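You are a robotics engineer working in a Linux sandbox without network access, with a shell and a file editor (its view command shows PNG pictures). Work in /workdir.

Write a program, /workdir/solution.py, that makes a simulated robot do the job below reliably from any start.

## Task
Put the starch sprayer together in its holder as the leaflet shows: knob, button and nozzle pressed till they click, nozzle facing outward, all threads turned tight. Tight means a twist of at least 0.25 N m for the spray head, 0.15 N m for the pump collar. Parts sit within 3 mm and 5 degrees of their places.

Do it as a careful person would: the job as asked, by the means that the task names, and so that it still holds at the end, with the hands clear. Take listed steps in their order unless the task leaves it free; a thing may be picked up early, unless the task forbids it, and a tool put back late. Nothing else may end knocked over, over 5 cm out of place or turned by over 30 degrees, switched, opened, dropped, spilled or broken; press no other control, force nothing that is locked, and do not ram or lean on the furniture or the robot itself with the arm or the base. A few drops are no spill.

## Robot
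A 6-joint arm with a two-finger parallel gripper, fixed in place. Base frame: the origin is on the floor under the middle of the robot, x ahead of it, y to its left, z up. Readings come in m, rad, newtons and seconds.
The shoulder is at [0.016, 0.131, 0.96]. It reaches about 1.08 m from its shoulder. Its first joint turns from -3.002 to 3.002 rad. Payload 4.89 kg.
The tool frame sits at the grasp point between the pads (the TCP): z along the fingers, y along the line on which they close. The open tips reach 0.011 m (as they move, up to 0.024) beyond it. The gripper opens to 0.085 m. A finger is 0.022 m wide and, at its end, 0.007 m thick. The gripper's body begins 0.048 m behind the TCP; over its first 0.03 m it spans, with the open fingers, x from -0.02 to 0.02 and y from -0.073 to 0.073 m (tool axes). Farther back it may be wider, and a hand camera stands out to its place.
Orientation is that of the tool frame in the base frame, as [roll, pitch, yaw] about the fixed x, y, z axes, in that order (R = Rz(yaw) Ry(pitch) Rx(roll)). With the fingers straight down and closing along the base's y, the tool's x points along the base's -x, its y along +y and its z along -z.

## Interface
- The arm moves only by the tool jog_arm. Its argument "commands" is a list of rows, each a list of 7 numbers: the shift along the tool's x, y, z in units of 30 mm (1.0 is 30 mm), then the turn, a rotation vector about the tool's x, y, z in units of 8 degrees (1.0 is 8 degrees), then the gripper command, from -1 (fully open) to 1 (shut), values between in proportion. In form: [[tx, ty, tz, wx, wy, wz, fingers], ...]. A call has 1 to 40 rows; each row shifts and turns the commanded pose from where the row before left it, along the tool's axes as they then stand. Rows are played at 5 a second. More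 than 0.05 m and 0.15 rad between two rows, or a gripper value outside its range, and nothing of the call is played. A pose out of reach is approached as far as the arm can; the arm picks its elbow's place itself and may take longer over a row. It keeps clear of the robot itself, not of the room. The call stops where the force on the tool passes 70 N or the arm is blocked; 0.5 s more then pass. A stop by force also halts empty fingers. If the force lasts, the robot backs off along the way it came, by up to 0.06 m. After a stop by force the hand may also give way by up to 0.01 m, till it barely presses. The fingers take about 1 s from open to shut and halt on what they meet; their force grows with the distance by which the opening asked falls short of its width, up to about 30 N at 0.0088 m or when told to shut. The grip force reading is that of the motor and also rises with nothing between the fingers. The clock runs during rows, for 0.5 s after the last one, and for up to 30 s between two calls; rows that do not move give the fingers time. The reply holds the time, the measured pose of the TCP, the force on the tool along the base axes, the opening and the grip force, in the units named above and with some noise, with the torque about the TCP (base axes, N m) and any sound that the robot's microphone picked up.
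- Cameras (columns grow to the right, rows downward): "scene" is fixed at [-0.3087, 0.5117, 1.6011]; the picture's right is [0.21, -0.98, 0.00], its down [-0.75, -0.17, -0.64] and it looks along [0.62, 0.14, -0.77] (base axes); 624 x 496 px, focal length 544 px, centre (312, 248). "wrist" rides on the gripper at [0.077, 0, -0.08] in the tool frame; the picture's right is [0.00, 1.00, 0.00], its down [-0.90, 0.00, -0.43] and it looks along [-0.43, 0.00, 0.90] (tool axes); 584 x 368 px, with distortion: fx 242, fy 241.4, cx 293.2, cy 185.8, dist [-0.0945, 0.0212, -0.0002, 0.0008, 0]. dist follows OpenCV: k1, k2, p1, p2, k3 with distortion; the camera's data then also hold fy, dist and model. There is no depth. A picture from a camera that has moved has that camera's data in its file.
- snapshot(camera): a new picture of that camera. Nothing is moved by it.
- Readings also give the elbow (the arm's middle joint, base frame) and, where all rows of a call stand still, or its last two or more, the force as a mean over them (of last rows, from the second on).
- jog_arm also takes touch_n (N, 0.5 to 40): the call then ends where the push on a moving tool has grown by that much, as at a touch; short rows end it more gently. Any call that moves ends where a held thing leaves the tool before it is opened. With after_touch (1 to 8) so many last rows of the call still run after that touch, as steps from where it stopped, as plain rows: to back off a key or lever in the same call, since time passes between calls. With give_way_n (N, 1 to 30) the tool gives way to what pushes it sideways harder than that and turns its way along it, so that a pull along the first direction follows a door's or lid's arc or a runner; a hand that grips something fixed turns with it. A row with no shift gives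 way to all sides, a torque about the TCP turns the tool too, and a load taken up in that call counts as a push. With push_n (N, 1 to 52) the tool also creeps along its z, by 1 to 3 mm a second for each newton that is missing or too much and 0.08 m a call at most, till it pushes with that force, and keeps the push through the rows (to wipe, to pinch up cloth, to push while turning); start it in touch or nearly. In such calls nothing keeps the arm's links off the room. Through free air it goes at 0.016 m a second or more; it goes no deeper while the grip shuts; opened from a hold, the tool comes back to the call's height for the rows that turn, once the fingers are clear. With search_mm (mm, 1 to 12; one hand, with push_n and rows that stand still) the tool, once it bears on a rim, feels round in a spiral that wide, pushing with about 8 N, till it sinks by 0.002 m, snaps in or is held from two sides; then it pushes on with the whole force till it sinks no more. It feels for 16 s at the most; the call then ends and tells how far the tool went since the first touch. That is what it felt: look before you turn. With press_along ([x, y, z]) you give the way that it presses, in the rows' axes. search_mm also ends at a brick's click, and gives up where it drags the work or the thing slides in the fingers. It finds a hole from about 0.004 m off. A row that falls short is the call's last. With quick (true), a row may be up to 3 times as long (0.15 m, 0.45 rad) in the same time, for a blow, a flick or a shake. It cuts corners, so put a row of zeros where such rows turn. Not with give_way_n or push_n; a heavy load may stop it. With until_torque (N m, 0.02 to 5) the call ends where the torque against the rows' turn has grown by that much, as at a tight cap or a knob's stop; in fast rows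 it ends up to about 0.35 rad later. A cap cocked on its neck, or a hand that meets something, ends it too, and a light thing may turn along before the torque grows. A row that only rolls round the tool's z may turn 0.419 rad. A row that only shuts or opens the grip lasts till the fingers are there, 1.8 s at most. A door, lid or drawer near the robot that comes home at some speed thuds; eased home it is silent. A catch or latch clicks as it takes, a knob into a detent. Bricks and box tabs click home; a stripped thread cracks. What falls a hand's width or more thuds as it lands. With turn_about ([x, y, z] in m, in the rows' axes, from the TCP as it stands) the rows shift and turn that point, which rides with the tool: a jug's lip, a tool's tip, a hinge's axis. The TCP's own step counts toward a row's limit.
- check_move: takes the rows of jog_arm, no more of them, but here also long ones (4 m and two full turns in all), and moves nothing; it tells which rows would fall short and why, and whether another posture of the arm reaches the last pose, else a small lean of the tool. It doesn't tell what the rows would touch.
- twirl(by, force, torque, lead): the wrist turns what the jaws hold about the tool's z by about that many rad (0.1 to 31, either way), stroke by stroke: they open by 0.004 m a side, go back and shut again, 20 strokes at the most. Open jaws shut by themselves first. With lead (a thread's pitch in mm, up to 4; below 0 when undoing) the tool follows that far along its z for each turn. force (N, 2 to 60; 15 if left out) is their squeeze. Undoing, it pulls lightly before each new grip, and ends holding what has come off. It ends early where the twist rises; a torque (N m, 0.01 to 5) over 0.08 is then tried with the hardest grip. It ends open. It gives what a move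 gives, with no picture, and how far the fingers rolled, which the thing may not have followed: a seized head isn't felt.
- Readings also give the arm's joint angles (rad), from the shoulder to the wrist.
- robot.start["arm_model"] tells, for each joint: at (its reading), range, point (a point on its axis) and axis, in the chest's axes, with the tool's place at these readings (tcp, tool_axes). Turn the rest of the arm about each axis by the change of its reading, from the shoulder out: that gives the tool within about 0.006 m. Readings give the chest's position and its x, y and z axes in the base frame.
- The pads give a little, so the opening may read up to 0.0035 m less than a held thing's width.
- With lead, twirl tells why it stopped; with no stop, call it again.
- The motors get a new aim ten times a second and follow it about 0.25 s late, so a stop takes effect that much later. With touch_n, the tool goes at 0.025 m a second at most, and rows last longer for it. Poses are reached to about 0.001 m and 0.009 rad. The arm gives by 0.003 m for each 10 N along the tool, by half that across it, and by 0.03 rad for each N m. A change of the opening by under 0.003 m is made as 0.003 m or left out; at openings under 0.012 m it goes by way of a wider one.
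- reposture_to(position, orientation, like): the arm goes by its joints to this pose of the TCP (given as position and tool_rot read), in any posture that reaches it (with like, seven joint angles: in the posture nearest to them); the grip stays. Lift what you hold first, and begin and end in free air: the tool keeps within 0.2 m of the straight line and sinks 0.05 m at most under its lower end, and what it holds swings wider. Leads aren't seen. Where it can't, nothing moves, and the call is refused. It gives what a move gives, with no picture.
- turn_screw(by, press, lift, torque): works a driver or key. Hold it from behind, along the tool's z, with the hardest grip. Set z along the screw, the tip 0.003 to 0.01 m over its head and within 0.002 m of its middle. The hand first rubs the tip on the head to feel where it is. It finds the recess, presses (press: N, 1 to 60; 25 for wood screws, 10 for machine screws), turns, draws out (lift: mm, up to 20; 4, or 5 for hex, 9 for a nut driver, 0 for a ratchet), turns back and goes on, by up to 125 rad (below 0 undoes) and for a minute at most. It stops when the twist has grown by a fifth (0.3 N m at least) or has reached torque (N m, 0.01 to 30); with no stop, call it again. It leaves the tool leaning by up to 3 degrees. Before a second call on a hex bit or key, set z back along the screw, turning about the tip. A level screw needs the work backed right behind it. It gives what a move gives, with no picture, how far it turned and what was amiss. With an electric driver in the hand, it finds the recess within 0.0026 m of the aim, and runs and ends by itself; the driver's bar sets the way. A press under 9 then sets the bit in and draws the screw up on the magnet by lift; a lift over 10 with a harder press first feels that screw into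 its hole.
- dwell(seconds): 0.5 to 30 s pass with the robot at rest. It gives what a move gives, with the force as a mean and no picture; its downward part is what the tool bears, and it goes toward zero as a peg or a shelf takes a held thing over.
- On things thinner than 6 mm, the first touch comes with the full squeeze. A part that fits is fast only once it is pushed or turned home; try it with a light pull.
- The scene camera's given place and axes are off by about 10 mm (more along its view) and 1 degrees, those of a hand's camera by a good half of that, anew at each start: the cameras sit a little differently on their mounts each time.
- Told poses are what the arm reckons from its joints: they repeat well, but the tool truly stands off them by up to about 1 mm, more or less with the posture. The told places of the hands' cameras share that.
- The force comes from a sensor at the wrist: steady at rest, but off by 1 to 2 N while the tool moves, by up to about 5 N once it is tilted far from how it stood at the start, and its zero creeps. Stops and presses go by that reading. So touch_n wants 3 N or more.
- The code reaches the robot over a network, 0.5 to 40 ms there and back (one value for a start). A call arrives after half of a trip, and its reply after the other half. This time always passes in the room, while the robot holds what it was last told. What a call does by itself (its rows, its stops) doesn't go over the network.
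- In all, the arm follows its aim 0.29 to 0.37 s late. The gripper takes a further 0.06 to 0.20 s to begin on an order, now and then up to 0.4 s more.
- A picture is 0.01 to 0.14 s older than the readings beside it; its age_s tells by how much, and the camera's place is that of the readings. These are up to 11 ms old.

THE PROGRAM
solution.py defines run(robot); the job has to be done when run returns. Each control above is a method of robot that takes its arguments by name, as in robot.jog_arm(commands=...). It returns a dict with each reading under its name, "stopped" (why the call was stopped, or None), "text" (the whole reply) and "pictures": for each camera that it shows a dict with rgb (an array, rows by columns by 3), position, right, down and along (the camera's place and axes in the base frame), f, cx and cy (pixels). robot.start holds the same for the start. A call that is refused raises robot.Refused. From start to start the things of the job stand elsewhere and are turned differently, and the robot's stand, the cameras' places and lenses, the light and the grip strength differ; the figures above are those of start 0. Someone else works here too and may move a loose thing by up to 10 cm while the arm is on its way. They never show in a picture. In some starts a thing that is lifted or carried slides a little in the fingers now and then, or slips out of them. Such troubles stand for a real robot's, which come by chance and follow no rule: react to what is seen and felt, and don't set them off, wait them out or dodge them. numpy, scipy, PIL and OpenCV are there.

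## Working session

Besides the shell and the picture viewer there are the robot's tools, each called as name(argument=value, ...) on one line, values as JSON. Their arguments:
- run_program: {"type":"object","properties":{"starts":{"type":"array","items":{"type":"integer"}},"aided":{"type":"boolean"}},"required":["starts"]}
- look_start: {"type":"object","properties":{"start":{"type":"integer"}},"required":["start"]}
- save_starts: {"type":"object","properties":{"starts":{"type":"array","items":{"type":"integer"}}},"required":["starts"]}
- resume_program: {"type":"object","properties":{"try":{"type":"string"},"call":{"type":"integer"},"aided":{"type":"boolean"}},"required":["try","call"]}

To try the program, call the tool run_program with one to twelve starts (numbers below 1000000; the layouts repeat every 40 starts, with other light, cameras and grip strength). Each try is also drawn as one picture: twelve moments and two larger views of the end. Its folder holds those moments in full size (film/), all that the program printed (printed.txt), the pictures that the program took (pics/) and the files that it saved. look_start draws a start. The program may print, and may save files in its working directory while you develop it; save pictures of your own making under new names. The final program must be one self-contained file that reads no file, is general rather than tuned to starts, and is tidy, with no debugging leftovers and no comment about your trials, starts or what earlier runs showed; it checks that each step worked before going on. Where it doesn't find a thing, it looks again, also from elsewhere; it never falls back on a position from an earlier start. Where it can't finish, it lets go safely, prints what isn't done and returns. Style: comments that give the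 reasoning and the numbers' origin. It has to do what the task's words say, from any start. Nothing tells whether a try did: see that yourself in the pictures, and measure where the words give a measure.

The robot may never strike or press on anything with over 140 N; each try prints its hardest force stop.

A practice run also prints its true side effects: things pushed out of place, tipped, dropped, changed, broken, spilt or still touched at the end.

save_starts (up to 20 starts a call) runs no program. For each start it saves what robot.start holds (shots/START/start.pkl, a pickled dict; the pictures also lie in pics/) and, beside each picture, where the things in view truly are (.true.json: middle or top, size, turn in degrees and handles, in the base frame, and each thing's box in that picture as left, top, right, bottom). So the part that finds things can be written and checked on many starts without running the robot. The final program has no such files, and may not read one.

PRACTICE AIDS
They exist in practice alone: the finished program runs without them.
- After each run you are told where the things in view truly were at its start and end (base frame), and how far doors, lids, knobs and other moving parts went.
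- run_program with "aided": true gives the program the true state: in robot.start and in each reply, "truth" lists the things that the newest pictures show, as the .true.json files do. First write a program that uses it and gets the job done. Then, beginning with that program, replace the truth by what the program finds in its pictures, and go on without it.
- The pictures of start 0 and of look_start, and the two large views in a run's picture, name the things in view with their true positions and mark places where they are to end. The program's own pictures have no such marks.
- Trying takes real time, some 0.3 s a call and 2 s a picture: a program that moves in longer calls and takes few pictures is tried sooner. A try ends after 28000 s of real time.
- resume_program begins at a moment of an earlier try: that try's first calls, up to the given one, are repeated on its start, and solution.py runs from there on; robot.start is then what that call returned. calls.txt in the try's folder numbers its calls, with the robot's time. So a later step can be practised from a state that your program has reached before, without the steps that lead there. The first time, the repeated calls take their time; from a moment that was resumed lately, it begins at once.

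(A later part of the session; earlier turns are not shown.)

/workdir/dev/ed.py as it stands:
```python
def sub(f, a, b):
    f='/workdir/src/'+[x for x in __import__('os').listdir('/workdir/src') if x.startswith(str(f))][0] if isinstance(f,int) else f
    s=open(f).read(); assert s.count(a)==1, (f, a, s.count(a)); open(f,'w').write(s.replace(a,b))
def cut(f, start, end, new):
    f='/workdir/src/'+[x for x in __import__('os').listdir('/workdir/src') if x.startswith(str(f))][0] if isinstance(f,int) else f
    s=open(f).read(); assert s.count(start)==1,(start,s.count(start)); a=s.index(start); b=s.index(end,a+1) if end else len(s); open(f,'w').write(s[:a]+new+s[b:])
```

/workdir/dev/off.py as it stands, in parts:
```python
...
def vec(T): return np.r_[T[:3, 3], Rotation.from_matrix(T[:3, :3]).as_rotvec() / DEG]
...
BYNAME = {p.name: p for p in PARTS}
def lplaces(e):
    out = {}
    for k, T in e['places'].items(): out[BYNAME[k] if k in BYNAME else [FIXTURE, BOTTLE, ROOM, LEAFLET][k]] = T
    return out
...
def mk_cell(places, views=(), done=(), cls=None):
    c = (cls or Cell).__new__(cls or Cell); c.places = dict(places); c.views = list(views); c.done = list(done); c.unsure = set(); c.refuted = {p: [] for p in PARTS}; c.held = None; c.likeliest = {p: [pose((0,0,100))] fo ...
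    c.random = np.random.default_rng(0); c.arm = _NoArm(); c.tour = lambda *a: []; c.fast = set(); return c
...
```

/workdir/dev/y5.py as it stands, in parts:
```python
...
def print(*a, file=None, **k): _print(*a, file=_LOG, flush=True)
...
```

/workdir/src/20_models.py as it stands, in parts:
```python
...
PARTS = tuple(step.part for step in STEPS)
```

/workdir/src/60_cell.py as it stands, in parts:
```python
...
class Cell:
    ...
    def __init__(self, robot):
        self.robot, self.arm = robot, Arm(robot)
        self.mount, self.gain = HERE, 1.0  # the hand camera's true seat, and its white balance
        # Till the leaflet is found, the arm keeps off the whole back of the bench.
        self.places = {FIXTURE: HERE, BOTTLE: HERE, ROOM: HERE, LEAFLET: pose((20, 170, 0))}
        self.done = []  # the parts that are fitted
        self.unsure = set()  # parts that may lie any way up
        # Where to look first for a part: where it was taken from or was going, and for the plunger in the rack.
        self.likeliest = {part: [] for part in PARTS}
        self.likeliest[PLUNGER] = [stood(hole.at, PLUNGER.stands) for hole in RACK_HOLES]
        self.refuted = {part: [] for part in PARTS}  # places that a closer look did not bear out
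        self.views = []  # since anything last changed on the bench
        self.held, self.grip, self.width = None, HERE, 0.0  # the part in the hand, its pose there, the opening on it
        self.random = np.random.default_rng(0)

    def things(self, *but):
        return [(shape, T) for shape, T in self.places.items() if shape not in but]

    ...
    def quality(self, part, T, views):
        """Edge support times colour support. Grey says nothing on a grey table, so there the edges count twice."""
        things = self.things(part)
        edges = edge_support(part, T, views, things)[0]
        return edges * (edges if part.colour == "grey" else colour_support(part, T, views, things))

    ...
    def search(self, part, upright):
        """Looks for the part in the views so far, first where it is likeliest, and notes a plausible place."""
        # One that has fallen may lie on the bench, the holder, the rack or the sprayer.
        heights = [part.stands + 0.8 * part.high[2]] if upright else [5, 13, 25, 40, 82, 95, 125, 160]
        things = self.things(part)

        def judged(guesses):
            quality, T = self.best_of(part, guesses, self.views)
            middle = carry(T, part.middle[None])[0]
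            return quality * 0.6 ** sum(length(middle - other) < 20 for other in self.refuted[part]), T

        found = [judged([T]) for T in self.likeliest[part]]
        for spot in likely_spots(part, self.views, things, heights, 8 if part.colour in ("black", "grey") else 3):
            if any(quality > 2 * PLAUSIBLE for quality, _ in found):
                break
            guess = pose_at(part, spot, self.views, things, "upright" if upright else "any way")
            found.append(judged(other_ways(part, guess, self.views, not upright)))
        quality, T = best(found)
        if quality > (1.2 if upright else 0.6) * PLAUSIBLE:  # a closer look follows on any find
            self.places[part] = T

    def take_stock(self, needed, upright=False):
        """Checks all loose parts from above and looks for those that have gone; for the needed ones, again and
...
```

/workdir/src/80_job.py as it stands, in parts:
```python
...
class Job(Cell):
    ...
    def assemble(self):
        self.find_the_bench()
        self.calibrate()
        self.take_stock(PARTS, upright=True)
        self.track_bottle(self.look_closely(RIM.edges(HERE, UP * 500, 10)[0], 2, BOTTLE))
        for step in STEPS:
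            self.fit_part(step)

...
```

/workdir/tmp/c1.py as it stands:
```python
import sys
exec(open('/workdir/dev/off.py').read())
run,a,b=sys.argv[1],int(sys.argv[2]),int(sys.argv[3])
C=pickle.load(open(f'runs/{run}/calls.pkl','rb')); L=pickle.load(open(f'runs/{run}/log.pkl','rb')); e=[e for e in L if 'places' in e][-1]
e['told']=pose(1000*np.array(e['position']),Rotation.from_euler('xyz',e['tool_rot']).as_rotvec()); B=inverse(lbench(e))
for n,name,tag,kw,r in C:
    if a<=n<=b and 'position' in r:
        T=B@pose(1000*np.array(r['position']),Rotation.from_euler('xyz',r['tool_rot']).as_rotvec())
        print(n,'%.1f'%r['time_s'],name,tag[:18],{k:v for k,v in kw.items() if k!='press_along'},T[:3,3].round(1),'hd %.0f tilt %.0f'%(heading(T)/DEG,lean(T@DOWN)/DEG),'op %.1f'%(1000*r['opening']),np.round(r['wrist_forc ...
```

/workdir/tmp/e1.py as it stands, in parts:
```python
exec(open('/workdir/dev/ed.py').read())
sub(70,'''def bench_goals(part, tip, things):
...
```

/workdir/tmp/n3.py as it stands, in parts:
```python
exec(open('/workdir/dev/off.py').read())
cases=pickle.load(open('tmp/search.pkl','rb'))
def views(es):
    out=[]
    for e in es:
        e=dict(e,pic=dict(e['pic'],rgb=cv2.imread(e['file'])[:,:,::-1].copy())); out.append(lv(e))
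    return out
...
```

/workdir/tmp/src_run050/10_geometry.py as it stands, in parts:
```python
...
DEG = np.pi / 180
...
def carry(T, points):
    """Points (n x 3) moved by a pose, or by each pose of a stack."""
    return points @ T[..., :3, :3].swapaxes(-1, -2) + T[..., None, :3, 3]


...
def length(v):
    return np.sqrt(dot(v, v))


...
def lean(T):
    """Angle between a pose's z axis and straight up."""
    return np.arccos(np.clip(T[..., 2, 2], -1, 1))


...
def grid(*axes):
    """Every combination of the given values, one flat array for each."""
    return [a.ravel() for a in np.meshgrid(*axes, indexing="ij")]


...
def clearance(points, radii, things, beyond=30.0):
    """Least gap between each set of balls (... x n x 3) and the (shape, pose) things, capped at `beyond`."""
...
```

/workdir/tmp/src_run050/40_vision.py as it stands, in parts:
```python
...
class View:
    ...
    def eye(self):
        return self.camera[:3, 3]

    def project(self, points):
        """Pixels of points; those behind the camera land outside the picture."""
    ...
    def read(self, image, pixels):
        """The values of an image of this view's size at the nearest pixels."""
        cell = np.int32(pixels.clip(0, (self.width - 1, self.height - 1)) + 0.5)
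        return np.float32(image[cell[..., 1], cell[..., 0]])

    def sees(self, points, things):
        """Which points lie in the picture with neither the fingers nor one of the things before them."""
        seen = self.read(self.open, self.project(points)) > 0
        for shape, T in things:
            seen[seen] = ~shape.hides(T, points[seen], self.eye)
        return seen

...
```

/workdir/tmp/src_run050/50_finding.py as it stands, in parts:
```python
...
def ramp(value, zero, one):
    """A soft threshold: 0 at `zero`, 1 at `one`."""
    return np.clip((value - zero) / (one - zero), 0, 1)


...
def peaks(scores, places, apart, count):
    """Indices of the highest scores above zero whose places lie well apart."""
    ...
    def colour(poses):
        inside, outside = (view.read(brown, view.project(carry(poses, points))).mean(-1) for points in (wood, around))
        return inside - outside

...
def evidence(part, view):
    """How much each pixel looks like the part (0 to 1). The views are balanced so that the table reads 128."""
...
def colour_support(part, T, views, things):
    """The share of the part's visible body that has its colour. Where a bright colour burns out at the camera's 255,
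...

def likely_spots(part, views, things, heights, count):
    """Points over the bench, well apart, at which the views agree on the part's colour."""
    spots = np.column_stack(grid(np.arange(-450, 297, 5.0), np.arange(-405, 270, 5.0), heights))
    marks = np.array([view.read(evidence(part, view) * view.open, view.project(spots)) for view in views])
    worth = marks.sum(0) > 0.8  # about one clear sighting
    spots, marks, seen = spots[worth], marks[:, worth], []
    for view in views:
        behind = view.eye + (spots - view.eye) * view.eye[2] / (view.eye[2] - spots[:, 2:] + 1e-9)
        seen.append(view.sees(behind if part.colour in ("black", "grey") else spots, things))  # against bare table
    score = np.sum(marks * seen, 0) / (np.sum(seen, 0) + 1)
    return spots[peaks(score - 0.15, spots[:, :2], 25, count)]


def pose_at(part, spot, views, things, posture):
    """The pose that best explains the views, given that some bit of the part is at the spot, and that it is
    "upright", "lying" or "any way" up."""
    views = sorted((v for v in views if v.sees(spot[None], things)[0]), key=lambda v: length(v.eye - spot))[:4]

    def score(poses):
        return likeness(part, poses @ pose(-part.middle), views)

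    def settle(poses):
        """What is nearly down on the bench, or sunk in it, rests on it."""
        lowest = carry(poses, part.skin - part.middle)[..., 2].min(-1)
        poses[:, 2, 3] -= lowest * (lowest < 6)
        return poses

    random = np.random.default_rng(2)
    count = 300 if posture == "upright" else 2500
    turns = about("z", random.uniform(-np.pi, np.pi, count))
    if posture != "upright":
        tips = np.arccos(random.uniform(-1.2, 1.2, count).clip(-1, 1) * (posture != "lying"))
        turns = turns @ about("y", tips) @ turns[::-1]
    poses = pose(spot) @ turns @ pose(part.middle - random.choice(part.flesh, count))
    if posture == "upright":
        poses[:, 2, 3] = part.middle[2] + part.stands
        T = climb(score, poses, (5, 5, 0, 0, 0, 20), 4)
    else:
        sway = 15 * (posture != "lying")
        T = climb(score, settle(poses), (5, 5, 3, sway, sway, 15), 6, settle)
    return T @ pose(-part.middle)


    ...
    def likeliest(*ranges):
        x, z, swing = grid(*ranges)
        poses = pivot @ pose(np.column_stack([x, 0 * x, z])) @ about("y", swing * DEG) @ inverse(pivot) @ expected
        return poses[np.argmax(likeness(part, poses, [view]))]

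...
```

```bash
cd /workdir && cp -r src tmp/src_056 && python - <<'E'
exec(open('/workdir/dev/ed.py').read())
cut(50,'def likely_spots(','def pose_at(','''def likely_spots(part, views, first, things, heights, count):
    """Points over the bench, well apart, at which the views agree on the part's colour.
    Those that lacked it in the `first` views come first."""
    def marks(view):
        return view.read(evidence(part, view) * view.open, view.project(spots))

    def agreement(some):
        total, sightings = np.zeros(len(spots)), 1
        for view in some:
            behind = view.eye + (spots - view.eye) * view.eye[2] / (view.eye[2] - spots[:, 2:] + 1e-9)
            seen = view.sees(behind if part.colour in ("black", "grey") else spots, things)  # against bare table
            total, sightings = total + seen * marks(view), sightings + seen
        return total / sightings

    spots = np.column_stack(grid(np.arange(-450, 297, 5.0), np.arange(-405, 270, 5.0), heights))
    spots = spots[sum(marks(view) for view in views) > 0.8]  # about one clear sighting
    score = agreement(views) - 0.15
    found = peaks(score - agreement(first), spots[:, :2], 25, count)
    found += [k for k in peaks(score, spots[:, :2], 25, count) if np.all(length(spots[found] - spots[k]) > 10)]
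    return spots[found]


''')
sub(60,'''        self.views = []  # since anything last changed on the bench
''','''        self.views = []  # since anything last changed on the bench
        self.first = []  # views of the bench as it was laid out
''')
sub(60,'''            return quality * 0.6 ** sum(''','''            if part.colour != "grey" and all(length((T - other)[:3, 3]) > 50 for other in self.likeliest[part]):
                # Shaded wood can pass for an orange part, but it did so from the start.
                was, now = (colour_support(part, T, views, things) for views in (self.first, self.views))
                quality *= ramp(now, 0.85 * was, 1) / (now + 1e-9)
            return quality * 0.6 ** sum(''')
sub(60,'''        for spot in likely_spots(part, self.views, things, heights, 8 if part.colour in ("black", "grey") else 3):
''','''        count = 8 if part.colour in ("black", "grey") else 3  # shadows give these more false leads
        for spot in likely_spots(part, self.views, self.first, things, heights, count):
''')
sub(80,'''        self.take_stock(PARTS, upright=True)
''','''        first = self.views[:6]
        self.take_stock(PARTS, upright=True)
        self.first = first
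        for part in set(PARTS) & set(self.places):
            self.likeliest[part].append(self.places[part])
''')
sub('dev/off.py','c.held = None; c.likeliest','c.held = None; c.first = []; c.likeliest')
E
grep -n "def ramp" -A3 src/50*; cat > tmp/n4.py <<'E'
__name__='x'
exec(open('/workdir/tmp/n3.py').read())
for c in cases[int(sys.argv[1])::2]:
    part=BYNAME[c['part']]; V=views(c['es']); F=views(c['first']); P=lplaces(c); T0=P.pop(part,None)
    row=[]
    for first in ([],F):
        cell=mk_cell(P,V); cell.first=first; cell.likeliest[part]=[T0] if T0 is not None else []
        t=time.process_time(); cell.search(part,False)
        if part in cell.places:
            T=cell.places[part]; d=length(carry(T,part.middle[None])[0]-c['true']); row.append((int(d),round(float(cell.quality(part,T,V)),2),int(lean(T)/DEG)))
        else: row.append(None)
        row.append(int(time.process_time()-t))
    print('BAD ' if any(r is None or r[0]>12 for r in row[::2]) else 'ok  ',c['run'],c['n'],c['part'],c['true'].round(),c['tilt'],row,flush=True)
E
(python tmp/n4.py 0 > tmp/o0.txt & python tmp/n4.py 1 > tmp/o1.txt; wait); cat tmp/o0.txt tmp/o1.txt | grep -c ^ok;  cat tmp/o0.txt tmp/o1.txt | grep -v ^ok
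```

```text
5:def ramp(value, zero, one):
6-    """A soft threshold: 0 at `zero`, 1 at `one`."""
7-    return np.clip((value - zero) / (one - zero), 0, 1)
8-
46
BAD  030_start296 435 thumb button [ -11. -723. -731.] 93 [None, 1, None, 1]
BAD  047_start735 496 pump knob [ 279.  412. -722.] 90 [(1100, 0.28, 38), 1, (1100, 0.28, 38), 2]
BAD  045_start729 419 pump knob [-89.   6.  18.] 90 [(369, 0.27, 36), 2, (1, 0.45, 88), 1]
BAD  047_start641 460 pump knob [-84.   7.  18.] 90 [(375, 0.26, 36), 1, (375, 0.26, 36), 2]
BAD  048_start738 399 pump knob [-175.   53.   30.] 0 [(280, 0.34, 37), 1, (280, 0.34, 37), 2]
BAD  056_start780 452 spray nozzle [ 72. -33.  10.] 180 [None, 3, (1, 0.53, 177), 1]
```

```bash
cd /workdir && python - <<'E'
exec(open('/workdir/dev/ed.py').read())
sub(60,'ramp(now, 0.85 * was, 1)','ramp(now, was, 1)')
sub(60,'# Shaded wood can pass for an orange part, but it did so from the start.','# Shaded wood or a drawing on the leaflet can pass for a part, but it did so from the start.')
E
(python tmp/n4.py 0 > tmp/o0.txt & python tmp/n4.py 1 > tmp/o1.txt; wait); cat tmp/o0.txt tmp/o1.txt | grep -c ^ok;  cat tmp/o0.txt tmp/o1.txt | grep -v ^ok; for r in 780 785 787 816 788 782; do python - <<E
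import re
l=open('runs/056_start$r/dev.txt').read()
print($r,re.findall(r'\[(\d+) .*left the fingers',l))
E
done; python tmp/c1.py 056_start780 447 453 | cut -c1-220;  python tmp/c1.py 056_start787 589 597 | cut -c1-220
```

```text
46
BAD  030_start296 435 thumb button [ -11. -723. -731.] 93 [None, 1, None, 1]
BAD  047_start735 496 pump knob [ 279.  412. -722.] 90 [(1100, 0.28, 38), 1, (1100, 0.28, 38), 2]
BAD  045_start729 419 pump knob [-89.   6.  18.] 90 [(369, 0.27, 36), 2, (1, 0.45, 88), 1]
BAD  047_start641 460 pump knob [-84.   7.  18.] 90 [(375, 0.26, 36), 2, (375, 0.26, 36), 3]
BAD  048_start738 399 pump knob [-175.   53.   30.] 0 [(280, 0.34, 37), 1, (280, 0.34, 37), 2]
BAD  056_start780 452 spray nozzle [ 72. -33.  10.] 180 [None, 3, (1, 0.53, 177), 1]
780 ['452']
785 ['488']
787 ['596']
816 ['508']
788 ['409']
782 ['109']
447 822.6 jog_arm approach  {'commands': 4, 'touch_n': 5} [ -10.4 -241.2   30.6] hd 122 tilt 0 op 36.8 [ 2.  -1.3 -0.3]  
448 824.0 jog_arm pick spray nozzle {'commands': 1} [ -10.4 -241.2   30.6] hd 122 tilt 0 op 18.8 [ 2.1 -1.1 -0.3]  
449 825.2 jog_arm pick spray nozzle {'commands': 3} [ -10.7 -241.2   55.3] hd 122 tilt 0 op 18.8 [ 1.8 -0.1 -0.2]  
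450 833.8 jog_arm insert spray nozzl {'commands': 33} [101.7 -57.   54.5] hd 2 tilt 1 op 10.0 [ 1.9 -0.7 -0.3]  stopped in row 33: the held thing left the tool; the commanded pose is now the measured one
451 835.2 jog_arm insert spray nozzl {'commands': 4} [101.8 -56.9  54.6] hd 2 tilt 1 op 10.0 [ 1.  -1.2 -0.3]  
452 838.7 dwell insert spray nozzl {'seconds': 3} [102.  -57.   54.6] hd 2 tilt 1 op 10.0 [ 1.2 -1.  -0.3]  
453 840.5 jog_arm take_stock  {'commands': 1} [102.1 -56.9  54.7] hd 2 tilt 1 op 85.2 [ 1.1 -1.1 -0.2]  
589 1081.0 jog_arm approach  {'commands': 5, 'touch_n': 5} [ -57.5 -215.    29.9] hd 148 tilt 0 op 36.7 [ 1.   0.2 -1. ]  
590 1082.4 jog_arm pick spray nozzle {'commands': 1} [ -57.4 -215.1   30. ] hd 148 tilt 0 op 18.7 [ 1.   0.5 -1.2]  
591 1083.6 jog_arm pick spray nozzle {'commands': 3} [ -57.2 -215.    55.7] hd 148 tilt 0 op 18.7 [ 0.6  0.1 -1.2]  
592 1086.7 jog_arm insert spray nozzl {'commands': 7} [ 56.4 -98.5  55.5] hd 170 tilt 0 op 18.7 [ 1.2  0.1 -1.7]  
593 1088.5 jog_arm insert spray nozzl {'commands': 6} [ 55.3 -98.1 186.9] hd 171 tilt 0 op 18.7 [ 0.9  0.4 -1.4]  
594 1089.6 jog_arm insert spray nozzl {'commands': 4} [ 56.2 -19.7 185.6] hd 170 tilt 0 op 9.5 [ 1.   0.  -1.2]  stopped in row 4: the held thing left the tool; the commanded pose is now the measured one
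595 1091.0 jog_arm insert spray nozzl {'commands': 4} [ 56.2 -19.6 185.7] hd 170 tilt 0 op 9.5 [ 1.5 -0.6 -1.1]  
596 1094.5 dwell insert spray nozzl {'seconds': 3} [ 56.1 -19.6 185.6] hd 170 tilt 0 op 9.5 [ 1.4 -0.6 -1.2]  
597 1096.3 jog_arm take_stock  {'commands': 1} [ 56.1 -19.6 185.6] hd 170 tilt 0 op 85.3 [ 1.5 -0.4 -1.1]  
```

```bash
cd /workdir && for p in "dip tube" "sealing ring" "spray head" "pump barrel" "pump plunger" "pump collar" "pump knob" "thumb button" "spray nozzle"; do echo "$p: $(ls -d runs/0[345]*/ | grep -v -E '04[5678]_|05[345]_' | while read r; do grep -l "the $p left the fingers" $r/printed.txt; done | sed 's/runs.//; s/.printed.txt//; s/_start/:/' | tr -d / | tr '\n' ' ')"; done; ls -d runs/0[345]*/ | grep -v -E '04[5678]_|05[345]_' | wc -l
cat > tmp/n5.py <<'E'
__name__='x'
exec(open('/workdir/tmp/n3.py').read())
for c in cases:
  if c['run']=='047_start641' and c['n']==460:
    part=BYNAME[c['part']]; V=views(c['es']); F=views(c['first']); P=lplaces(c); T0=P.pop(part,None)
    cell=mk_cell(P,V); cell.first=F; cell.likeliest[part]=[]; cell.search(part,False); T=cell.places[part]; th=cell.things(part)
    print(vec(T),[round(float(colour_support(part,T,v,th)),2) for v in (V,F)],[(int(v.sees(carry(T,part.flesh),th).sum()),round(float(colour_support(part,T,[v],th)),2)) for v in V+F],clearance(carry(T,part.skin),0,th),clearance(carry(T,part.middle[None]),0,th), [e['n'] for e in c['first']])
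E
python tmp/n5.py
```

```text
dip tube: 043:732 
sealing ring: 039:423 041:634 043:734 049:761 056:782 
spray head: 030:307 033:345 039:424 040:526 042:724 044:732 
pump barrel: 
pump plunger: 043:732 044:732 
pump collar: 040:515 
pump knob: 050:770 
thumb button: 030:296 043:732 056:788 
spray nozzle: 034:330 034:345 040:515 040:544 041:625 049:764 056:780 056:785 056:787 056:816 
110Traceback (most recent call last):
  File "/workdir/tmp/n5.py", line 6, in <module>
    cell=mk_cell(P,V); cell.first=F; cell.likeliest[part]=[]; cell.search(part,False); T=cell.places[part]; th=cell.things(part)
                                                                                         ~~~~~~~~~~~^^^^^^
KeyError: <x.Part object at 0x7fc93e5f8f30>
```

```bash
cd /workdir && cat dev/y5.py; cat tmp/s1.py
```

```text
# ======================= drops the small parts into the gap beside the holder, again and again
_rng = np.random.default_rng()
_print = print
def print(*a, file=None, **k): _print(*a, file=_LOG, flush=True)
class _Next(BaseException): pass
_left = {KNOB: 2, BUTTON: 2, NOZZLE: 3}
_ins = Job.insert
def _insert(j, step):
    part = step.part
    if _left.get(part, 0) > 0 and j.held:
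        _left[part] -= 1
        x, y = _rng.uniform(-100, -72), _rng.uniform(-30, 30)
        b, t, s = grid(np.arange(0, 360, 30) * DEG, np.arange(0, 41, 10) * DEG, np.arange(0, 360, 30) * DEG)
        turns = about('z', b) @ about('y', t) @ about('z', s) @ DOWN
        mid = carry(j.grip, part.middle[None])[0]
        for z in range(30, 220, 10):
            tools = pose((x, y, z)) @ turns @ pose(-mid)
            g = np.min([j.arm.gap(p, w, j.things(), carry(j.grip, part.skin)) for p, w in ((tools, j.width + 8), (raised(tools, 30), j.width + 8), (raised(tools, 70), j.width + 8))], 0)
            ok = [k for k in np.argsort(t - g / 100) if g[k] > 5][:3]
            if any(j.visit(tools[k]) for k in ok): break
        dlog(j, '#### DROP', part.name, np.round([x, y, z]))
        j.arm.jaws(j.width + 8); j.held = None; j.lose(part); j.views = []
        j.arm.shift(30 * UP, step=10); j.arm.note(j.robot.dwell(seconds=3))
        raise _Next
    _ins(j, step)
Job.insert = _insert
_fp = Job.fit_part
def _fit(j, step):
    while True:
        try: return _fp(j, step)
        except _Next: pass
Job.fit_part = _fit
_run2 = run
def run(robot):
    _run2(robot); _print('left', list(_left.values()))
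"""s1.py RUN: one line per injected drop"""
import sys,re
t=open(f'runs/{sys.argv[1]}/dev.txt').read().split('#### DROP')[1:]
for k,seg in enumerate(t):
    L=seg.splitlines(); name=L[0].split()[1]; out=[]
    for l in L[1:]:
        m=re.search(r'\[(\d+) .*inspect \w+ '+name+r' (\S+) (\S+) .*tilt (\d+)/',l)
        if m: out.append('(%d,%d/%s)'%(float(m[2]),float(m[3]),m[4]))
        elif 'drawing' in l: out.append('D')
        elif 'moving the' in l: out.append('M'+(l.split()[3][0] if name not in l else ''))
        elif ' held ' in l: out.append('h')
        elif l.startswith('the ') or l.startswith('as it') or l.startswith('no '):
            out.append({'jaws':'!jaws','fingers':'!met','hand':'!X' if 'get at' in l else '!touch','arm':'!arm'}.get(l.split()[1], '!gone' if 'not where' in l else '!under' if 'under the' in l else 'OK' if 'is fitted' in l else '!slip' if 'left the' in l else '!'+l[:22]))
            if out[-1]=='OK': break
    s=' '.join(out); s=re.sub(r'(\([^)]*\) !X )\1+',r'\1* ',s)
    print(k,name,re.search(r'\[(\d+) ',L[1]+L[2]+L[3])[1],s[:int(sys.argv[2]) if len(sys.argv)>2 else 400])
```

```bash
cd /workdir && ls && cat build.sh && wc -l src/*.py && awk 'length>120' src/*.py && ls dev tmp | head -100 && diff -r src tmp/src_056
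```

```text
__pycache__
build.sh
dev
pics
runs
shots
solution.py
src
start0
tmp
#!/bin/bash
# build.sh [extra dev files]: solution.py = the sources, then any dev files
cd /workdir; cat src/*.py "$@" > solution.py; python -m py_compile solution.py && wc -l solution.py
   271 src/10_geometry.py
   123 src/20_models.py
   174 src/30_arm.py
   227 src/40_vision.py
   206 src/50_finding.py
   406 src/60_cell.py
   264 src/70_plans.py
   471 src/80_job.py
  2142 total
dev:
ba0.py
base.py
crop.py
e1.py
e10.py
e11.py
e2.py
e3.py
e4.py
e5.py
e6.py
e7.py
e8.py
e9.py
ed.py
hops.py
meas.py
mkresume.py
off.py
qs.py
replay.py
sheet.py
show.sh
spy.py
t1.py
t2.py
t3.py
t4.py
t5.py
t6.py
t7.py
t8.py
x1.py
x2.py
y1.py
y2.py
y3.py
y4.py
y5.py
z1.py
z2.py

tmp:
a.png
a.txt
a1.py
a2.py
a3.py
a4.py
a5.py
a6.py
a7.py
all.txt
all_scene.png
b.png
b.txt
b1.py
b1a.txt
b1b.txt
b2.py
b3.py
c0.py
c1.png
c1.py
c2.png
c2.py
c3.py
c4.py
c5.py
c6.py
c7.py
c8.py
c9.py
cal16.pkl
cal_049_start764.pkl
cal_049_start765.pkl
cal_049_start767.pkl
cases.pkl
d1.py
d2.py
d3.py
d4.py
d5.py
e1.py
e10.py
e11.py
e12.py
e13.py
e14.py
e2.png
e2.py
e20.py
e21.py
e22.py
e3.py
e4.py
e5.py
e6.py
e7.py
diff -r src/50_finding.py tmp/src_056/50_finding.py
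103,116c103,104
< def likely_spots(part, views, first, things, heights, count):
<     """Points over the bench, well apart, at which the views agree on the part's colour.
<     Those that lacked it in the `first` views come first."""
<     def marks(view):
<         return view.read(evidence(part, view) * view.open, view.project(spots))
< 
<     def agreement(some):
<         total, sightings = np.zeros(len(spots)), 1
<         for view in some:
<             behind = view.eye + (spots - view.eye) * view.eye[2] / (view.eye[2] - spots[:, 2:] + 1e-9)
<             seen = view.sees(behind if part.colour in ("black", "grey") else spots, things)  # against bare table
<             total, sightings = total + seen * marks(view), sightings + seen
<         return total / sightings
< 
---
> def likely_spots(part, views, things, heights, count):
>     """Points over the bench, well apart, at which the views agree on the part's colour."""
118,122c106,113
<     spots = spots[sum(marks(view) for view in views) > 0.8]  # about one clear sighting
<     score = agreement(views) - 0.15
<     found = peaks(score - agreement(first), spots[:, :2], 25, count)
<     found += [k for k in peaks(score, spots[:, :2], 25, count) if np.all(length(spots[found] - spots[k]) > 10)]
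<     return spots[found]
---
>     marks = np.array([view.read(evidence(part, view) * view.open, view.project(spots)) for view in views])
>     worth = marks.sum(0) > 0.8  # about one clear sighting
>     spots, marks, seen = spots[worth], marks[:, worth], []
>     for view in views:
>         behind = view.eye + (spots - view.eye) * view.eye[2] / (view.eye[2] - spots[:, 2:] + 1e-9)
>         seen.append(view.sees(behind if part.colour in ("black", "grey") else spots, things))  # against bare table
>     score = np.sum(marks * seen, 0) / (np.sum(seen, 0) + 1)
>     return spots[peaks(score - 0.15, spots[:, :2], 25, count)]
diff -r src/60_cell.py tmp/src_056/60_cell.py
35d34
<         self.first = []  # views of the bench as it was laid out
317,320d315
<             if part.colour != "grey" and all(length((T - other)[:3, 3]) > 50 for other in self.likeliest[part]):
<                 # Shaded wood or a drawing on the leaflet can pass for a part, but it did so from the start.
<                 was, now = (colour_support(part, T, views, things) for views in (self.first, self.views))
<                 quality *= ramp(now, was, 1) / (now + 1e-9)
324,325c319
<         count = 8 if part.colour in ("black", "grey") else 3  # shadows give these more false leads
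<         for spot in likely_spots(part, self.views, self.first, things, heights, count):
---
>         for spot in likely_spots(part, self.views, things, heights, 8 if part.colour in ("black", "grey") else 3):
diff -r src/80_job.py tmp/src_056/80_job.py
442d441
<         first = self.views[:6]
444,446d442
<         self.first = first
<         for part in set(PARTS) & set(self.places):
<             self.likeliest[part].append(self.places[part])
```

```bash
cd /workdir && cat src/80_job.py
```

```text
# ---------------------------------------------------------------- the job

FIRM = 30  # N, the most that a push fit needs


class Job(Cell):
    """The handling and fitting of the parts."""

    def __init__(self, robot):
        super().__init__(robot)
        self.fast = set()  # parts whose click was heard or whose tightness was felt
        self.presses = []  # the forces that the part in work was pressed with since it was set in place
        self.aims = 0  # how often the nozzle was turned on its peg
        self.misses = 0  # grips that have failed since the last good one
        self.stroke = np.zeros(3)  # the last one that was to draw a part into the open
        self.failed = []  # tool poses of grips and strokes that came to nothing
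        self.doubted = []  # places where the last look before a grip failed; found there again, a part is there

    # -- handling

    def approach(self, goal, step, touch=5):
        """The last stretch, gently and in stages, since each stage takes out the drift of the one before.
        False if the hand or its load touched something."""
        return all(self.move(stage, step, touch_n=touch) for stage in self.arm.between(self.arm.tool, goal, 22, 1))

    def back_off(self, distance=30):
        self.arm.shift(-distance * self.arm.tool[:3, 2], step=15)

    def pick(self, part, grasp, lifted=True):
        """Takes the part, and checks by the jaws' opening that it is held as planned."""
        arm = self.arm
        self.failed.append(self.places[part] @ grasp.tool)  # till it has worked
        self.misses += 1
        arm.jaws(grasp.opening)
        self.travel(self.failed[-1] @ along("z", -grasp.back))
        # Someone may have moved it while the arm was on its way.
        T, view = self.places[part], self.look()
        confirmed = any(length(T[:3, 3] - other) < 2 for other in self.doubted)
        if view.sees(carry(T, part.flesh), self.things(part)).mean() > 0.5 and not confirmed:
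            seen = self.settled(part, T, [view])
            if self.quality(part, seen, [view]) < 0.7 * PLAUSIBLE or length(seen[:3, 3] - T[:3, 3]) > 5:
                self.views = []
                self.doubted.append(T[:3, 3])
                raise Trouble(f"the {part.name} is not under the hand as expected")
            T = self.places[part] = pose((seen[:3, 3] - T[:3, 3]) * (1, 1, 0)) @ T
        tool = T @ grasp.tool
        self.move(tool @ along("z", 5 - grasp.back))
        self.views = []
        if not self.approach(tool, 5) and length(tool[:3, 3] - arm.tool[:3, 3]) > 1.5:
            self.back_off(grasp.back)
            raise Trouble(f"the fingers met something on their way to the {part.name}")
        shut = max(0, grasp.width - SQUEEZE - 1)
        arm.jaws(shut)
        if not -4.5 < arm.opening - grasp.width < 2:  # the pads give by up to 3.5 mm
            width = arm.opening
            arm.jaws(grasp.opening)
            self.back_off(grasp.back)
            self.unsure.add(part)
            if width < shut + 2:  # on nothing
                self.refuted[part].append(carry(T, part.middle[None])[0])
            raise Trouble(f"the jaws shut to {width:.0f} mm on the {part.name}, not to {grasp.width:.0f} mm")
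        self.failed.pop()
        self.misses, self.stroke = 0, np.zeros(3)
        self.held, self.width = part, arm.opening
        self.likeliest[part].append(T)
        self.grip = inverse(arm.tool) @ self.places.pop(part)
        self.grip[1, 3] = inverse(grasp.tool)[1, 3]  # closing has centred it
        if lifted:
            self.move(tool @ along("z", -grasp.back), 12)
            if clearance(carry(arm.tool @ self.grip, part.skin), 0, self.things()) < 10:
                self.move(raised(tool @ along("z", -grasp.back), LIFT), 20)

    def check_grip(self):
        """Looks how the part sits in the fingers now, since it may have slid on the way."""
        tool = self.arm.tool
        self.grip = inverse(tool) @ pose_in_hand(self.held, tool @ self.grip, self.look(), tip_reach(self.width))

    def plan(self, goals):
        """The tool's pose that brings the held part to the best of the goals, and the opening to let go there."""
        plan = placing(self.arm, self.grip, self.width, goals, self.things())
        if plan is None:
            raise Trouble(f"as it sits in the hand, the {self.held.name} can't be put there")
        return plan[1:]

    def over(self, goals):
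        """Brings the held part over the best of the goals, and gives the plan for it."""
        for checked in (False, True):  # once to get there, once more to allow for how it then sits in the hand
            tool, opening = self.plan(goals)
            above = raised(tool, goals.lowered - max(0, (tool @ self.grip)[2, 3] - goals.poses[:, 2, 3].min()))
            if checked and angle_between(above, self.arm.tool) < 20 * DEG:
                self.move(above)
            else:
                self.travel(above)
            if not checked:
                self.check_grip()
        return tool, opening

    def let_go(self, opening):
        part, self.held = self.held, None
        self.places[part] = self.arm.tool @ self.grip
        self.arm.jaws(opening)
        self.back_off()
        self.views = []

    def put_down(self, goals):
        """Sets the held part down by touch. It may roll or topple, so its pose is in doubt afterwards."""
        part = self.held
        tool, opening = self.over(goals)
        self.move(raised(tool, 10))
        self.approach(raised(tool, -1), 2)
        self.let_go(opening)
        self.unsure.add(part)

    def restage(self, part, may_clear=True):
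        """Puts a part down where there is room, as near upright as it can be brought; or clears what is in its way."""
        T, things = self.places[part], self.things(part)
        for tip in (0, 90 * DEG, 180 * DEG):
            goals = bench_goals(part, tip, things, self.random)
            grasp = choose_grasp(self.arm, part, T, goals, things, self.failed)
            if grasp:
                print(f"moving the {part.name} to a free spot")
                self.pick(part, grasp)
                self.put_down(goals)
                return
        neighbours = [other for other in self.loose() if other in self.places and other is not part and may_clear]
        for other in sorted(neighbours, key=lambda other: length(self.places[other][:3, 3] - T[:3, 3]))[:3]:
            things = self.things(part, other)
            if choose_grasp(self.arm, part, T, bench_goals(part, min(lean(T), 90 * DEG), things, self.random), things):
                self.inspect(other)
                return self.restage(other, False)
        self.draw_out(part)

    def draw_out(self, part):
        """Moves a part towards the open with the fingertips, from behind or resting lightly on it."""
        arm = self.arm
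        plan = drawing_out(arm, part, self.places[part], self.things(part), self.failed, self.stroke)
        if plan is None:
            raise Trouble(f"the hand can't get at the {part.name}")
        print(f"drawing the {part.name} into the open")
        tool, stroke, opening, bears = plan
        self.stroke = stroke
        outside, *_, over = way_to(tool)
        self.failed.append(tool)  # which only matters if the part stays where it is
        arm.jaws(opening)
        self.travel(outside)
        self.views = []
        self.unsure.add(part)
        if self.approach(over, 5):
            if bears:
                self.approach(raised(tool, -8), 1.5, touch=3)
                arm.shift(stroke, step=3, push_n=4, press_along=(-arm.tool[2, :3]).tolist())
            elif self.approach(tool, 3):
                arm.shift(stroke, step=2, touch_n=5)  # slowly, so that a round part doesn't roll far
            moved = (arm.tool - tool)[:3, 3] * (1, 1, 0)
            self.places[part] = pose(moved * (0.5 if bears else 0.85)) @ self.places[part]
            arm.shift((over - arm.tool)[2, 3] * UP - 3 * unit(stroke), step=5)
            if self.route(HOME):
                return
            self.move(over, 8)  # the way in is known to be clear
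        self.move(outside, 12)

    def make_room(self):
        """The head, once on, overhangs the holder. Moves away the parts that it would shield."""
        built = {shape: T for shape, T in self.places.items() if shape not in self.loose()}
        for step in STEPS[len(self.done):]:
            T = self.places.get(step.part)
            if HEAD in built and T is not None and length(T[:2, 3]) < 140:
                grasp = choose_grasp(self.arm, step.part, T, seat_goals(step, built), list(built.items()))
                if grasp is None or grasp.cost > 7:  # a plain grip costs 2 to 6
                    self.inspect(step.part)
                    self.restage(step.part)
            built[step.part] = seat(step, built)

    # -- fitting

    def ease(self, zero):
        """Takes a downward push off, so that the arm doesn't spring forward when the jaws open."""
        self.arm.shift(UP * max(0.5, self.arm.force[2] - zero - 2) / STIFFNESS, rest=2)

    def push(self, limit, floor, zero):
        """Presses down in small steps till there is a click, `limit` newtons are reached or the tool is down at
        `floor`. Gives the force that it came to."""
        arm, clicks = self.arm, self.arm.clicks
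        for _ in range(int(arm.tool[2, 3] - floor + limit)):  # ample for the way down and for the arm's give
            if arm.clicks > clicks or arm.force[2] - zero >= limit or arm.tool[2, 3] <= floor:
                break
            arm.shift(-1.5 * UP, rest=2)
            self.slipped()
        return arm.force[2] - zero

    def sunk(self, step, T):
        """How deep a long part at T already sticks in its mouth, however aslant; 0 if it doesn't."""
        mouth = carry(inverse(T) @ seat(step, self.places), UP[None] * step.depth)[0]
        return mouth[2] if step.ledge and length(mouth[:2]) < 12 and mouth[2] > 12 and lean(T) < 45 * DEG else 0

    def lower(self, step, aim, end, short, zero):
        """Lowers the held part from `short` to `end` mm over its seat, where the tool would be at `aim`.
        The head and the collar have only 0.5 mm of play, so on a rim it feels its way. True if it got there."""
        arm, clicks = self.arm, self.arm.clicks
        near = step.rests - 2 if step.perches else max(end, step.rests) + 2.5

        def there():
            return arm.tool[2, 3] - aim[2, 3] < near or arm.clicks > clicks

        for radius in (4, 6, 4, 4, 4):
            for _ in range(2):  # the joints stop up to a millimetre short; the second go takes that out
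                self.move(raised(aim, short + 3), 3)
            # The arm stops 0.35 s after a touch. At 1 mm a row the push stays under the 9 N that swing a part
            # round between the pads.
            self.approach(raised(aim, max(end - 1, step.rests - 2)), 1, touch=4)
            if step.perches:  # only a push tells its bore from its rim; 12 N don't yet slide it in the pads
                self.push(12, aim[2, 3] + near - 1, zero)
                if not there():
                    self.ease(zero)
            caught = arm.tool[2, 3]
            # A taper leads a long part in as far as its shoulder. A twist gets that over the rim without dragging
            # the foot, which would swing the part.
            if not there() and step.ledge and caught - aim[2, 3] < step.depth - 3:
                arm.wriggle((arm.tool @ self.grip)[:3, 3])
            if not there() and arm.tool[2, 3] > caught - 2:
                arm.feel(radius)
            self.slipped()
            if there():
                return True
            short = (arm.tool - aim)[2, 3]
            if arm.tool[2, 3] < caught - 2:  # past one rim, if not yet down
                aim = pose((arm.tool - aim)[:3, 3] * (1, 1, 0)) @ aim
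            elif radius == 6 and short > step.depth - 2:  # still outside: the aim is farther off than a spiral reaches
                break
            arm.shift(3 * UP)
        return False

    def insert(self, step):
        """Puts the held part in its place, presses it there if it is to click, and lets go."""
        arm, part, goals, home = self.arm, step.part, seat_goals(step, self.places), seat(step, self.places)
        for _ in range(2):
            sunk = self.sunk(step, arm.tool @ self.grip)
            # One that sticks in its mouth is only set upright: drawn out aslant, it would hook and lift the bottle.
            tool, opening = self.plan(goals) if sunk else self.over(goals)
            end = (tool @ self.grip - home)[2, 3]  # how far over its seat it is to be let go
            arm.shift((0, 0, 0), rest=3)
            zero, clicks = arm.force[2], arm.clicks
            if self.lower(step, raised(tool, -end), end, step.depth - sunk, zero):
                break
            short = (arm.tool @ self.grip - home)[2, 3]
            if self.sunk(step, arm.tool @ self.grip):
                self.let_go(opening)
                raise Trouble(f"the {part.name} sticks {short:.0f} mm over its seat")
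            # If it met the rim early, it has slid down in the fingers by that much, which one picture hardly shows.
            self.grip = inverse(arm.tool) @ raised(arm.tool @ self.grip, min(0, step.depth - short))
            arm.shift(UP * max(12, step.depth + 15 - short), step=8)
        else:
            raise Trouble(f"the {part.name} catches {short:.0f} mm over its seat")
        if step.clicks and arm.clicks == clicks:  # where the fingers have no room to follow it home, they stop short
            self.push(FIRM, tool[2, 3] - (4 if end < 1 else 1), zero)
        self.ease(zero)
        self.let_go(opening)
        if step.clicks and arm.clicks > clicks:
            self.fast.add(part)
        if step.perches and part not in self.fast:
            self.unsure.add(part)
        else:
            self.places[part] = raised(home, step.rests * (not step.clicks))

    def from_above(self, point, opening, width, turns=np.arange(0, 360, 10) * DEG):
        """Brings the fingers straight down to 20 mm over the point. Gives the tool's pose with the tips at it once
        they are `width` apart."""
        tools = pose(point + UP * tip_reach(width)) @ about("z", turns) @ DOWN
        gaps = self.arm.gap(raised(tools, 2), opening, self.things())
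        tool = tools[np.argmin(np.abs(self.arm.joints(tools)[:, 5]) + 20 / gaps.clip(min=0.01))]
        self.arm.jaws(opening)
        self.travel(raised(tool, 25))
        self.move(raised(tool, 20))
        self.views = []
        return tool

    def around(self, part, **options):
        """Brings the open jaws down round a part that stands in its place. False if they met something."""
        hold = part.holds[0]
        tips = carry(self.places[part], UP[None] * (hold.height - hold.bite))[0]
        return self.approach(self.from_above(tips, hold.width + 12, hold.width, **options), 5)

    def screw(self, step):
        """Turns the part tight. One that was tight while still high is cocked, and is first turned back."""
        arm, part = self.arm, step.part
        turn = 2 * np.pi * (step.rests / step.pitch + 0.5)  # its whole thread, and half a turn to spare
        if self.around(part):
            height = arm.tool[2, 3]
            if part in self.fast:
                self.fast.remove(part)
                arm.twirl(by=-turn, force=30, lead=-step.pitch)
            else:
                arm.twirl(by=turn, force=20, torque=step.torque, lead=step.pitch)
                if "torque" in arm.stopped:
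                    self.fast.add(part)
            self.places[part] = raised(self.places[part], arm.tool[2, 3] - height)
        arm.jaws(part.holds[0].width + 14)
        self.back_off()

    def press(self, step):
        """Presses a part that is already started with the fingertips. Gives how far over its seat it stayed."""
        arm, part = self.arm, step.part
        high = (self.places[part] - seat(step, self.places))[2, 3]
        opening = 16 if part in (TUBE, RING) else 0  # to span their bores
        tool = self.from_above(carry(self.places[part], UP[None] * part.high[2])[0], opening, opening)
        self.move(raised(tool, 11), 5)
        arm.shift((0, 0, 0), rest=3)
        zero, clicks = arm.force[2], arm.clicks
        self.approach(raised(tool, -1), 1.5)
        self.presses.append(self.push(FIRM if step.clicks else 6, tool[2, 3] - step.depth - 4, zero))
        if arm.clicks > clicks:
            self.fast.add(part)
        elif step.clicks:  # it may have been pushed askew
            self.unsure.add(part)
        left = high + (arm.tool - tool)[2, 3]
        self.ease(zero)
        self.back_off()
        self.places[part] = raised(self.places[part], -high)
        return left

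    def seat_ring(self, step):
        """Feels whether the ring is down: its edges run so close to the neck's that pictures don't tell.
        If one side is up on the rim, 7 mm higher, jaws that close to under its 40 mm just over the rim ease it off."""
        self.places[RING] = seat(step, self.places)
        if self.press(step) < 3.5:
            return True
        print("the sealing ring lies on the rim")
        tips = carry(self.places[BOTTLE], np.array([step.mouth]))[0] + 2 * UP
        for turn in (0, np.pi / 2):
            if self.approach(self.from_above(tips, 58, 37, turn + np.array([0, np.pi])), 5):
                self.arm.jaws(37)
            self.arm.jaws(58)
            self.back_off()
        return False

    def aim_nozzle(self, by):
        """Turns the nozzle on its peg, with the pads on either side of its spout."""
        arm, T = self.arm, self.places[NOZZLE]
        self.aims += 1
        if self.around(NOZZLE, turns=heading(T) + np.array([0, np.pi])):
            arm.jaws(NOZZLE.holds[0].width - SQUEEZE)
            arm.play(arm.tool @ about("z", -np.linspace(0, by, 12)[1:]), until_torque=0.3)
            self.places[NOZZLE] = T @ about("z", by)
        arm.jaws(NOZZLE.holds[0].width + 12)
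        self.back_off()

    def misfit(self, step):
        """How far the part is from its seat: sideways at the mouth, upward, its lean and its turn."""
        T, home = self.places[step.part], seat(step, self.places)
        mouth = UP[None] * min(step.depth, step.part.high[2])
        off = (carry(T, mouth) - carry(home, mouth))[0]
        return length(off[:2]), off[2], lean(T), wrap(heading(T) - heading(home))

    def advance(self, step):
        """Looks at the step's part and does the next thing that it needs. True once it is fitted."""
        part, home = step.part, seat(step, self.places)
        self.inspect(part)
        aside, high, tilt, turn = self.misfit(step)
        if part is RING and aside < 7 and abs(high) < 11 and tilt < 20 * DEG:
            return self.seat_ring(step)
        # The pictures are good to about 2 mm and 5 degrees here. That is enough, since a part is either home or
        # held up 6 mm or more; only a click or a twist has to be heard or felt.
        if aside < 4 and -4 < high < step.loose + 3 and tilt < 15 * DEG:
            borne = max(self.presses, default=0) >= FIRM  # what bears that without a click has clicked before
            if high < 3.5 and (part in self.fast or (borne or not (step.clicks or step.pitch)) and tilt < 7 * DEG):
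                # Of the 5 degrees allowed, 1.5 go to the pictures' error; one more is kept in hand if it can be.
                if part is not NOZZLE or abs(turn) < (2.5 if self.aims < 2 else 3.5) * DEG:
                    self.places[part] = raised(self.places[part], -high)
                    return True
                self.aim_nozzle(-turn)
                return False
            # After two presses in vain a part is set anew, but only one that is sure to be loose: the bottle is
            # light and stands free, so it would come along with one that has begun to hold.
            if step.pitch:
                self.screw(step)
                return False
            if len(self.presses) < 2 or part in self.fast or high < step.rests - 2:
                self.press(step)
                return False
        elif part in self.fast and length(carry(self.places[part] - home, part.middle[None])[0]) < 15:
            self.places[part] = home
            raise Trouble(f"the {part.name} is fast but looks askew")
        self.presses = []
        self.fast.discard(part)
        T = self.places[part] = squared(part, self.places[part])
        if self.misses >= 3:  # it lies awkwardly, and may lie better after a nudge
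            self.misses = 0
            self.draw_out(part)
            return False
        lifted = not self.sunk(step, T)
        grasp = choose_grasp(self.arm, part, T, seat_goals(step, self.places), self.things(part), self.failed, lifted)
        if grasp:
            self.likeliest[part] += [raised(home, up) for up in {step.rests, step.ledge or step.rests}]
            self.pick(part, grasp, lifted)
            self.insert(step)
        else:
            self.restage(part)
        return False

    def empty_hand(self):
        """Puts a held part on a free spot of the bench, as near upright as it can be brought."""
        if self.held:
            for tip in (0, 90 * DEG, 180 * DEG, lean(DOWN @ self.grip)):  # the last is just as it hangs
                goals = bench_goals(self.held, tip, self.things(), self.random)
                if placing(self.arm, self.grip, self.width, goals, self.things()):
                    break
            self.put_down(goals)

    def recover(self, part):
        """After trouble: empties the hand and sees where everything is now. A lost part's own search does that."""
        self.empty_hand()
        if part in self.places:
            self.take_stock([])

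    def fit_part(self, step):
        """Works at a step till it is done. That takes two or three rounds; 24 leave room for several mishaps."""
        troubled, searches, self.presses = False, 0, []
        for _ in range(24):
            try:
                if troubled:
                    self.recover(step.part)
                    troubled = False
                if step.part is HEAD and (HEAD not in self.places or length(self.places[HEAD][:2, 3]) > 10):
                    self.make_room()  # while the head is not yet on the bottle
                if self.advance(step):
                    self.done.append(step.part)
                    print(f"the {step.part.name} is fitted")
                    return
            except Exception as trouble:  # a refused call or a fit that breaks down calls for a new look, too
                print(trouble)
                troubled = True
                searches += isinstance(trouble, Lost)
                if searches == 2 or self.arm.knocks > 3:  # to go on would do more harm than good
                    break
        raise Trouble(f"the {step.part.name} could not be fitted")

    def assemble(self):
        self.find_the_bench()
        self.calibrate()
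        first = self.views[:6]
        self.take_stock(PARTS, upright=True)
        self.first = first
        for part in set(PARTS) & set(self.places):
            self.likeliest[part].append(self.places[part])
        self.track_bottle(self.look_closely(RIM.edges(HERE, UP * 500, 10)[0], 2, BOTTLE))
        for step in STEPS:
            self.fit_part(step)

    def finish(self):
        """Leaves the hand empty and clear."""
        try:
            self.empty_hand()
        except Trouble as trouble:
            print(trouble)
        if self.held:  # with no way to a free spot, it is lowered till it rests on whatever is under it
            self.arm.shift(-self.arm.tool[2, 3] * UP, step=3, touch_n=4)
            self.let_go(self.width + 10)
        self.visit(HOME)


def run(robot):
    job = Job(robot)
    for stage in (job.assemble, job.finish):
        try:
            stage()
        except Exception as trouble:  # whatever went wrong, the hand is still to be cleared and the state told
            print(trouble)
    missing = [part.name for part in PARTS if part not in job.done]
    print("not done: " + ", ".join(missing) if missing else "the sprayer is put together")
```

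```bash
cd /workdir && ./build.sh && cp solution.py tmp/solution_057.py && rm -rf tmp/src_057 && cp -r src tmp/src_057 && grep -n "open(\|pickle\|truth\|imwrite" solution.py
```

```text
2142 solution.py
```

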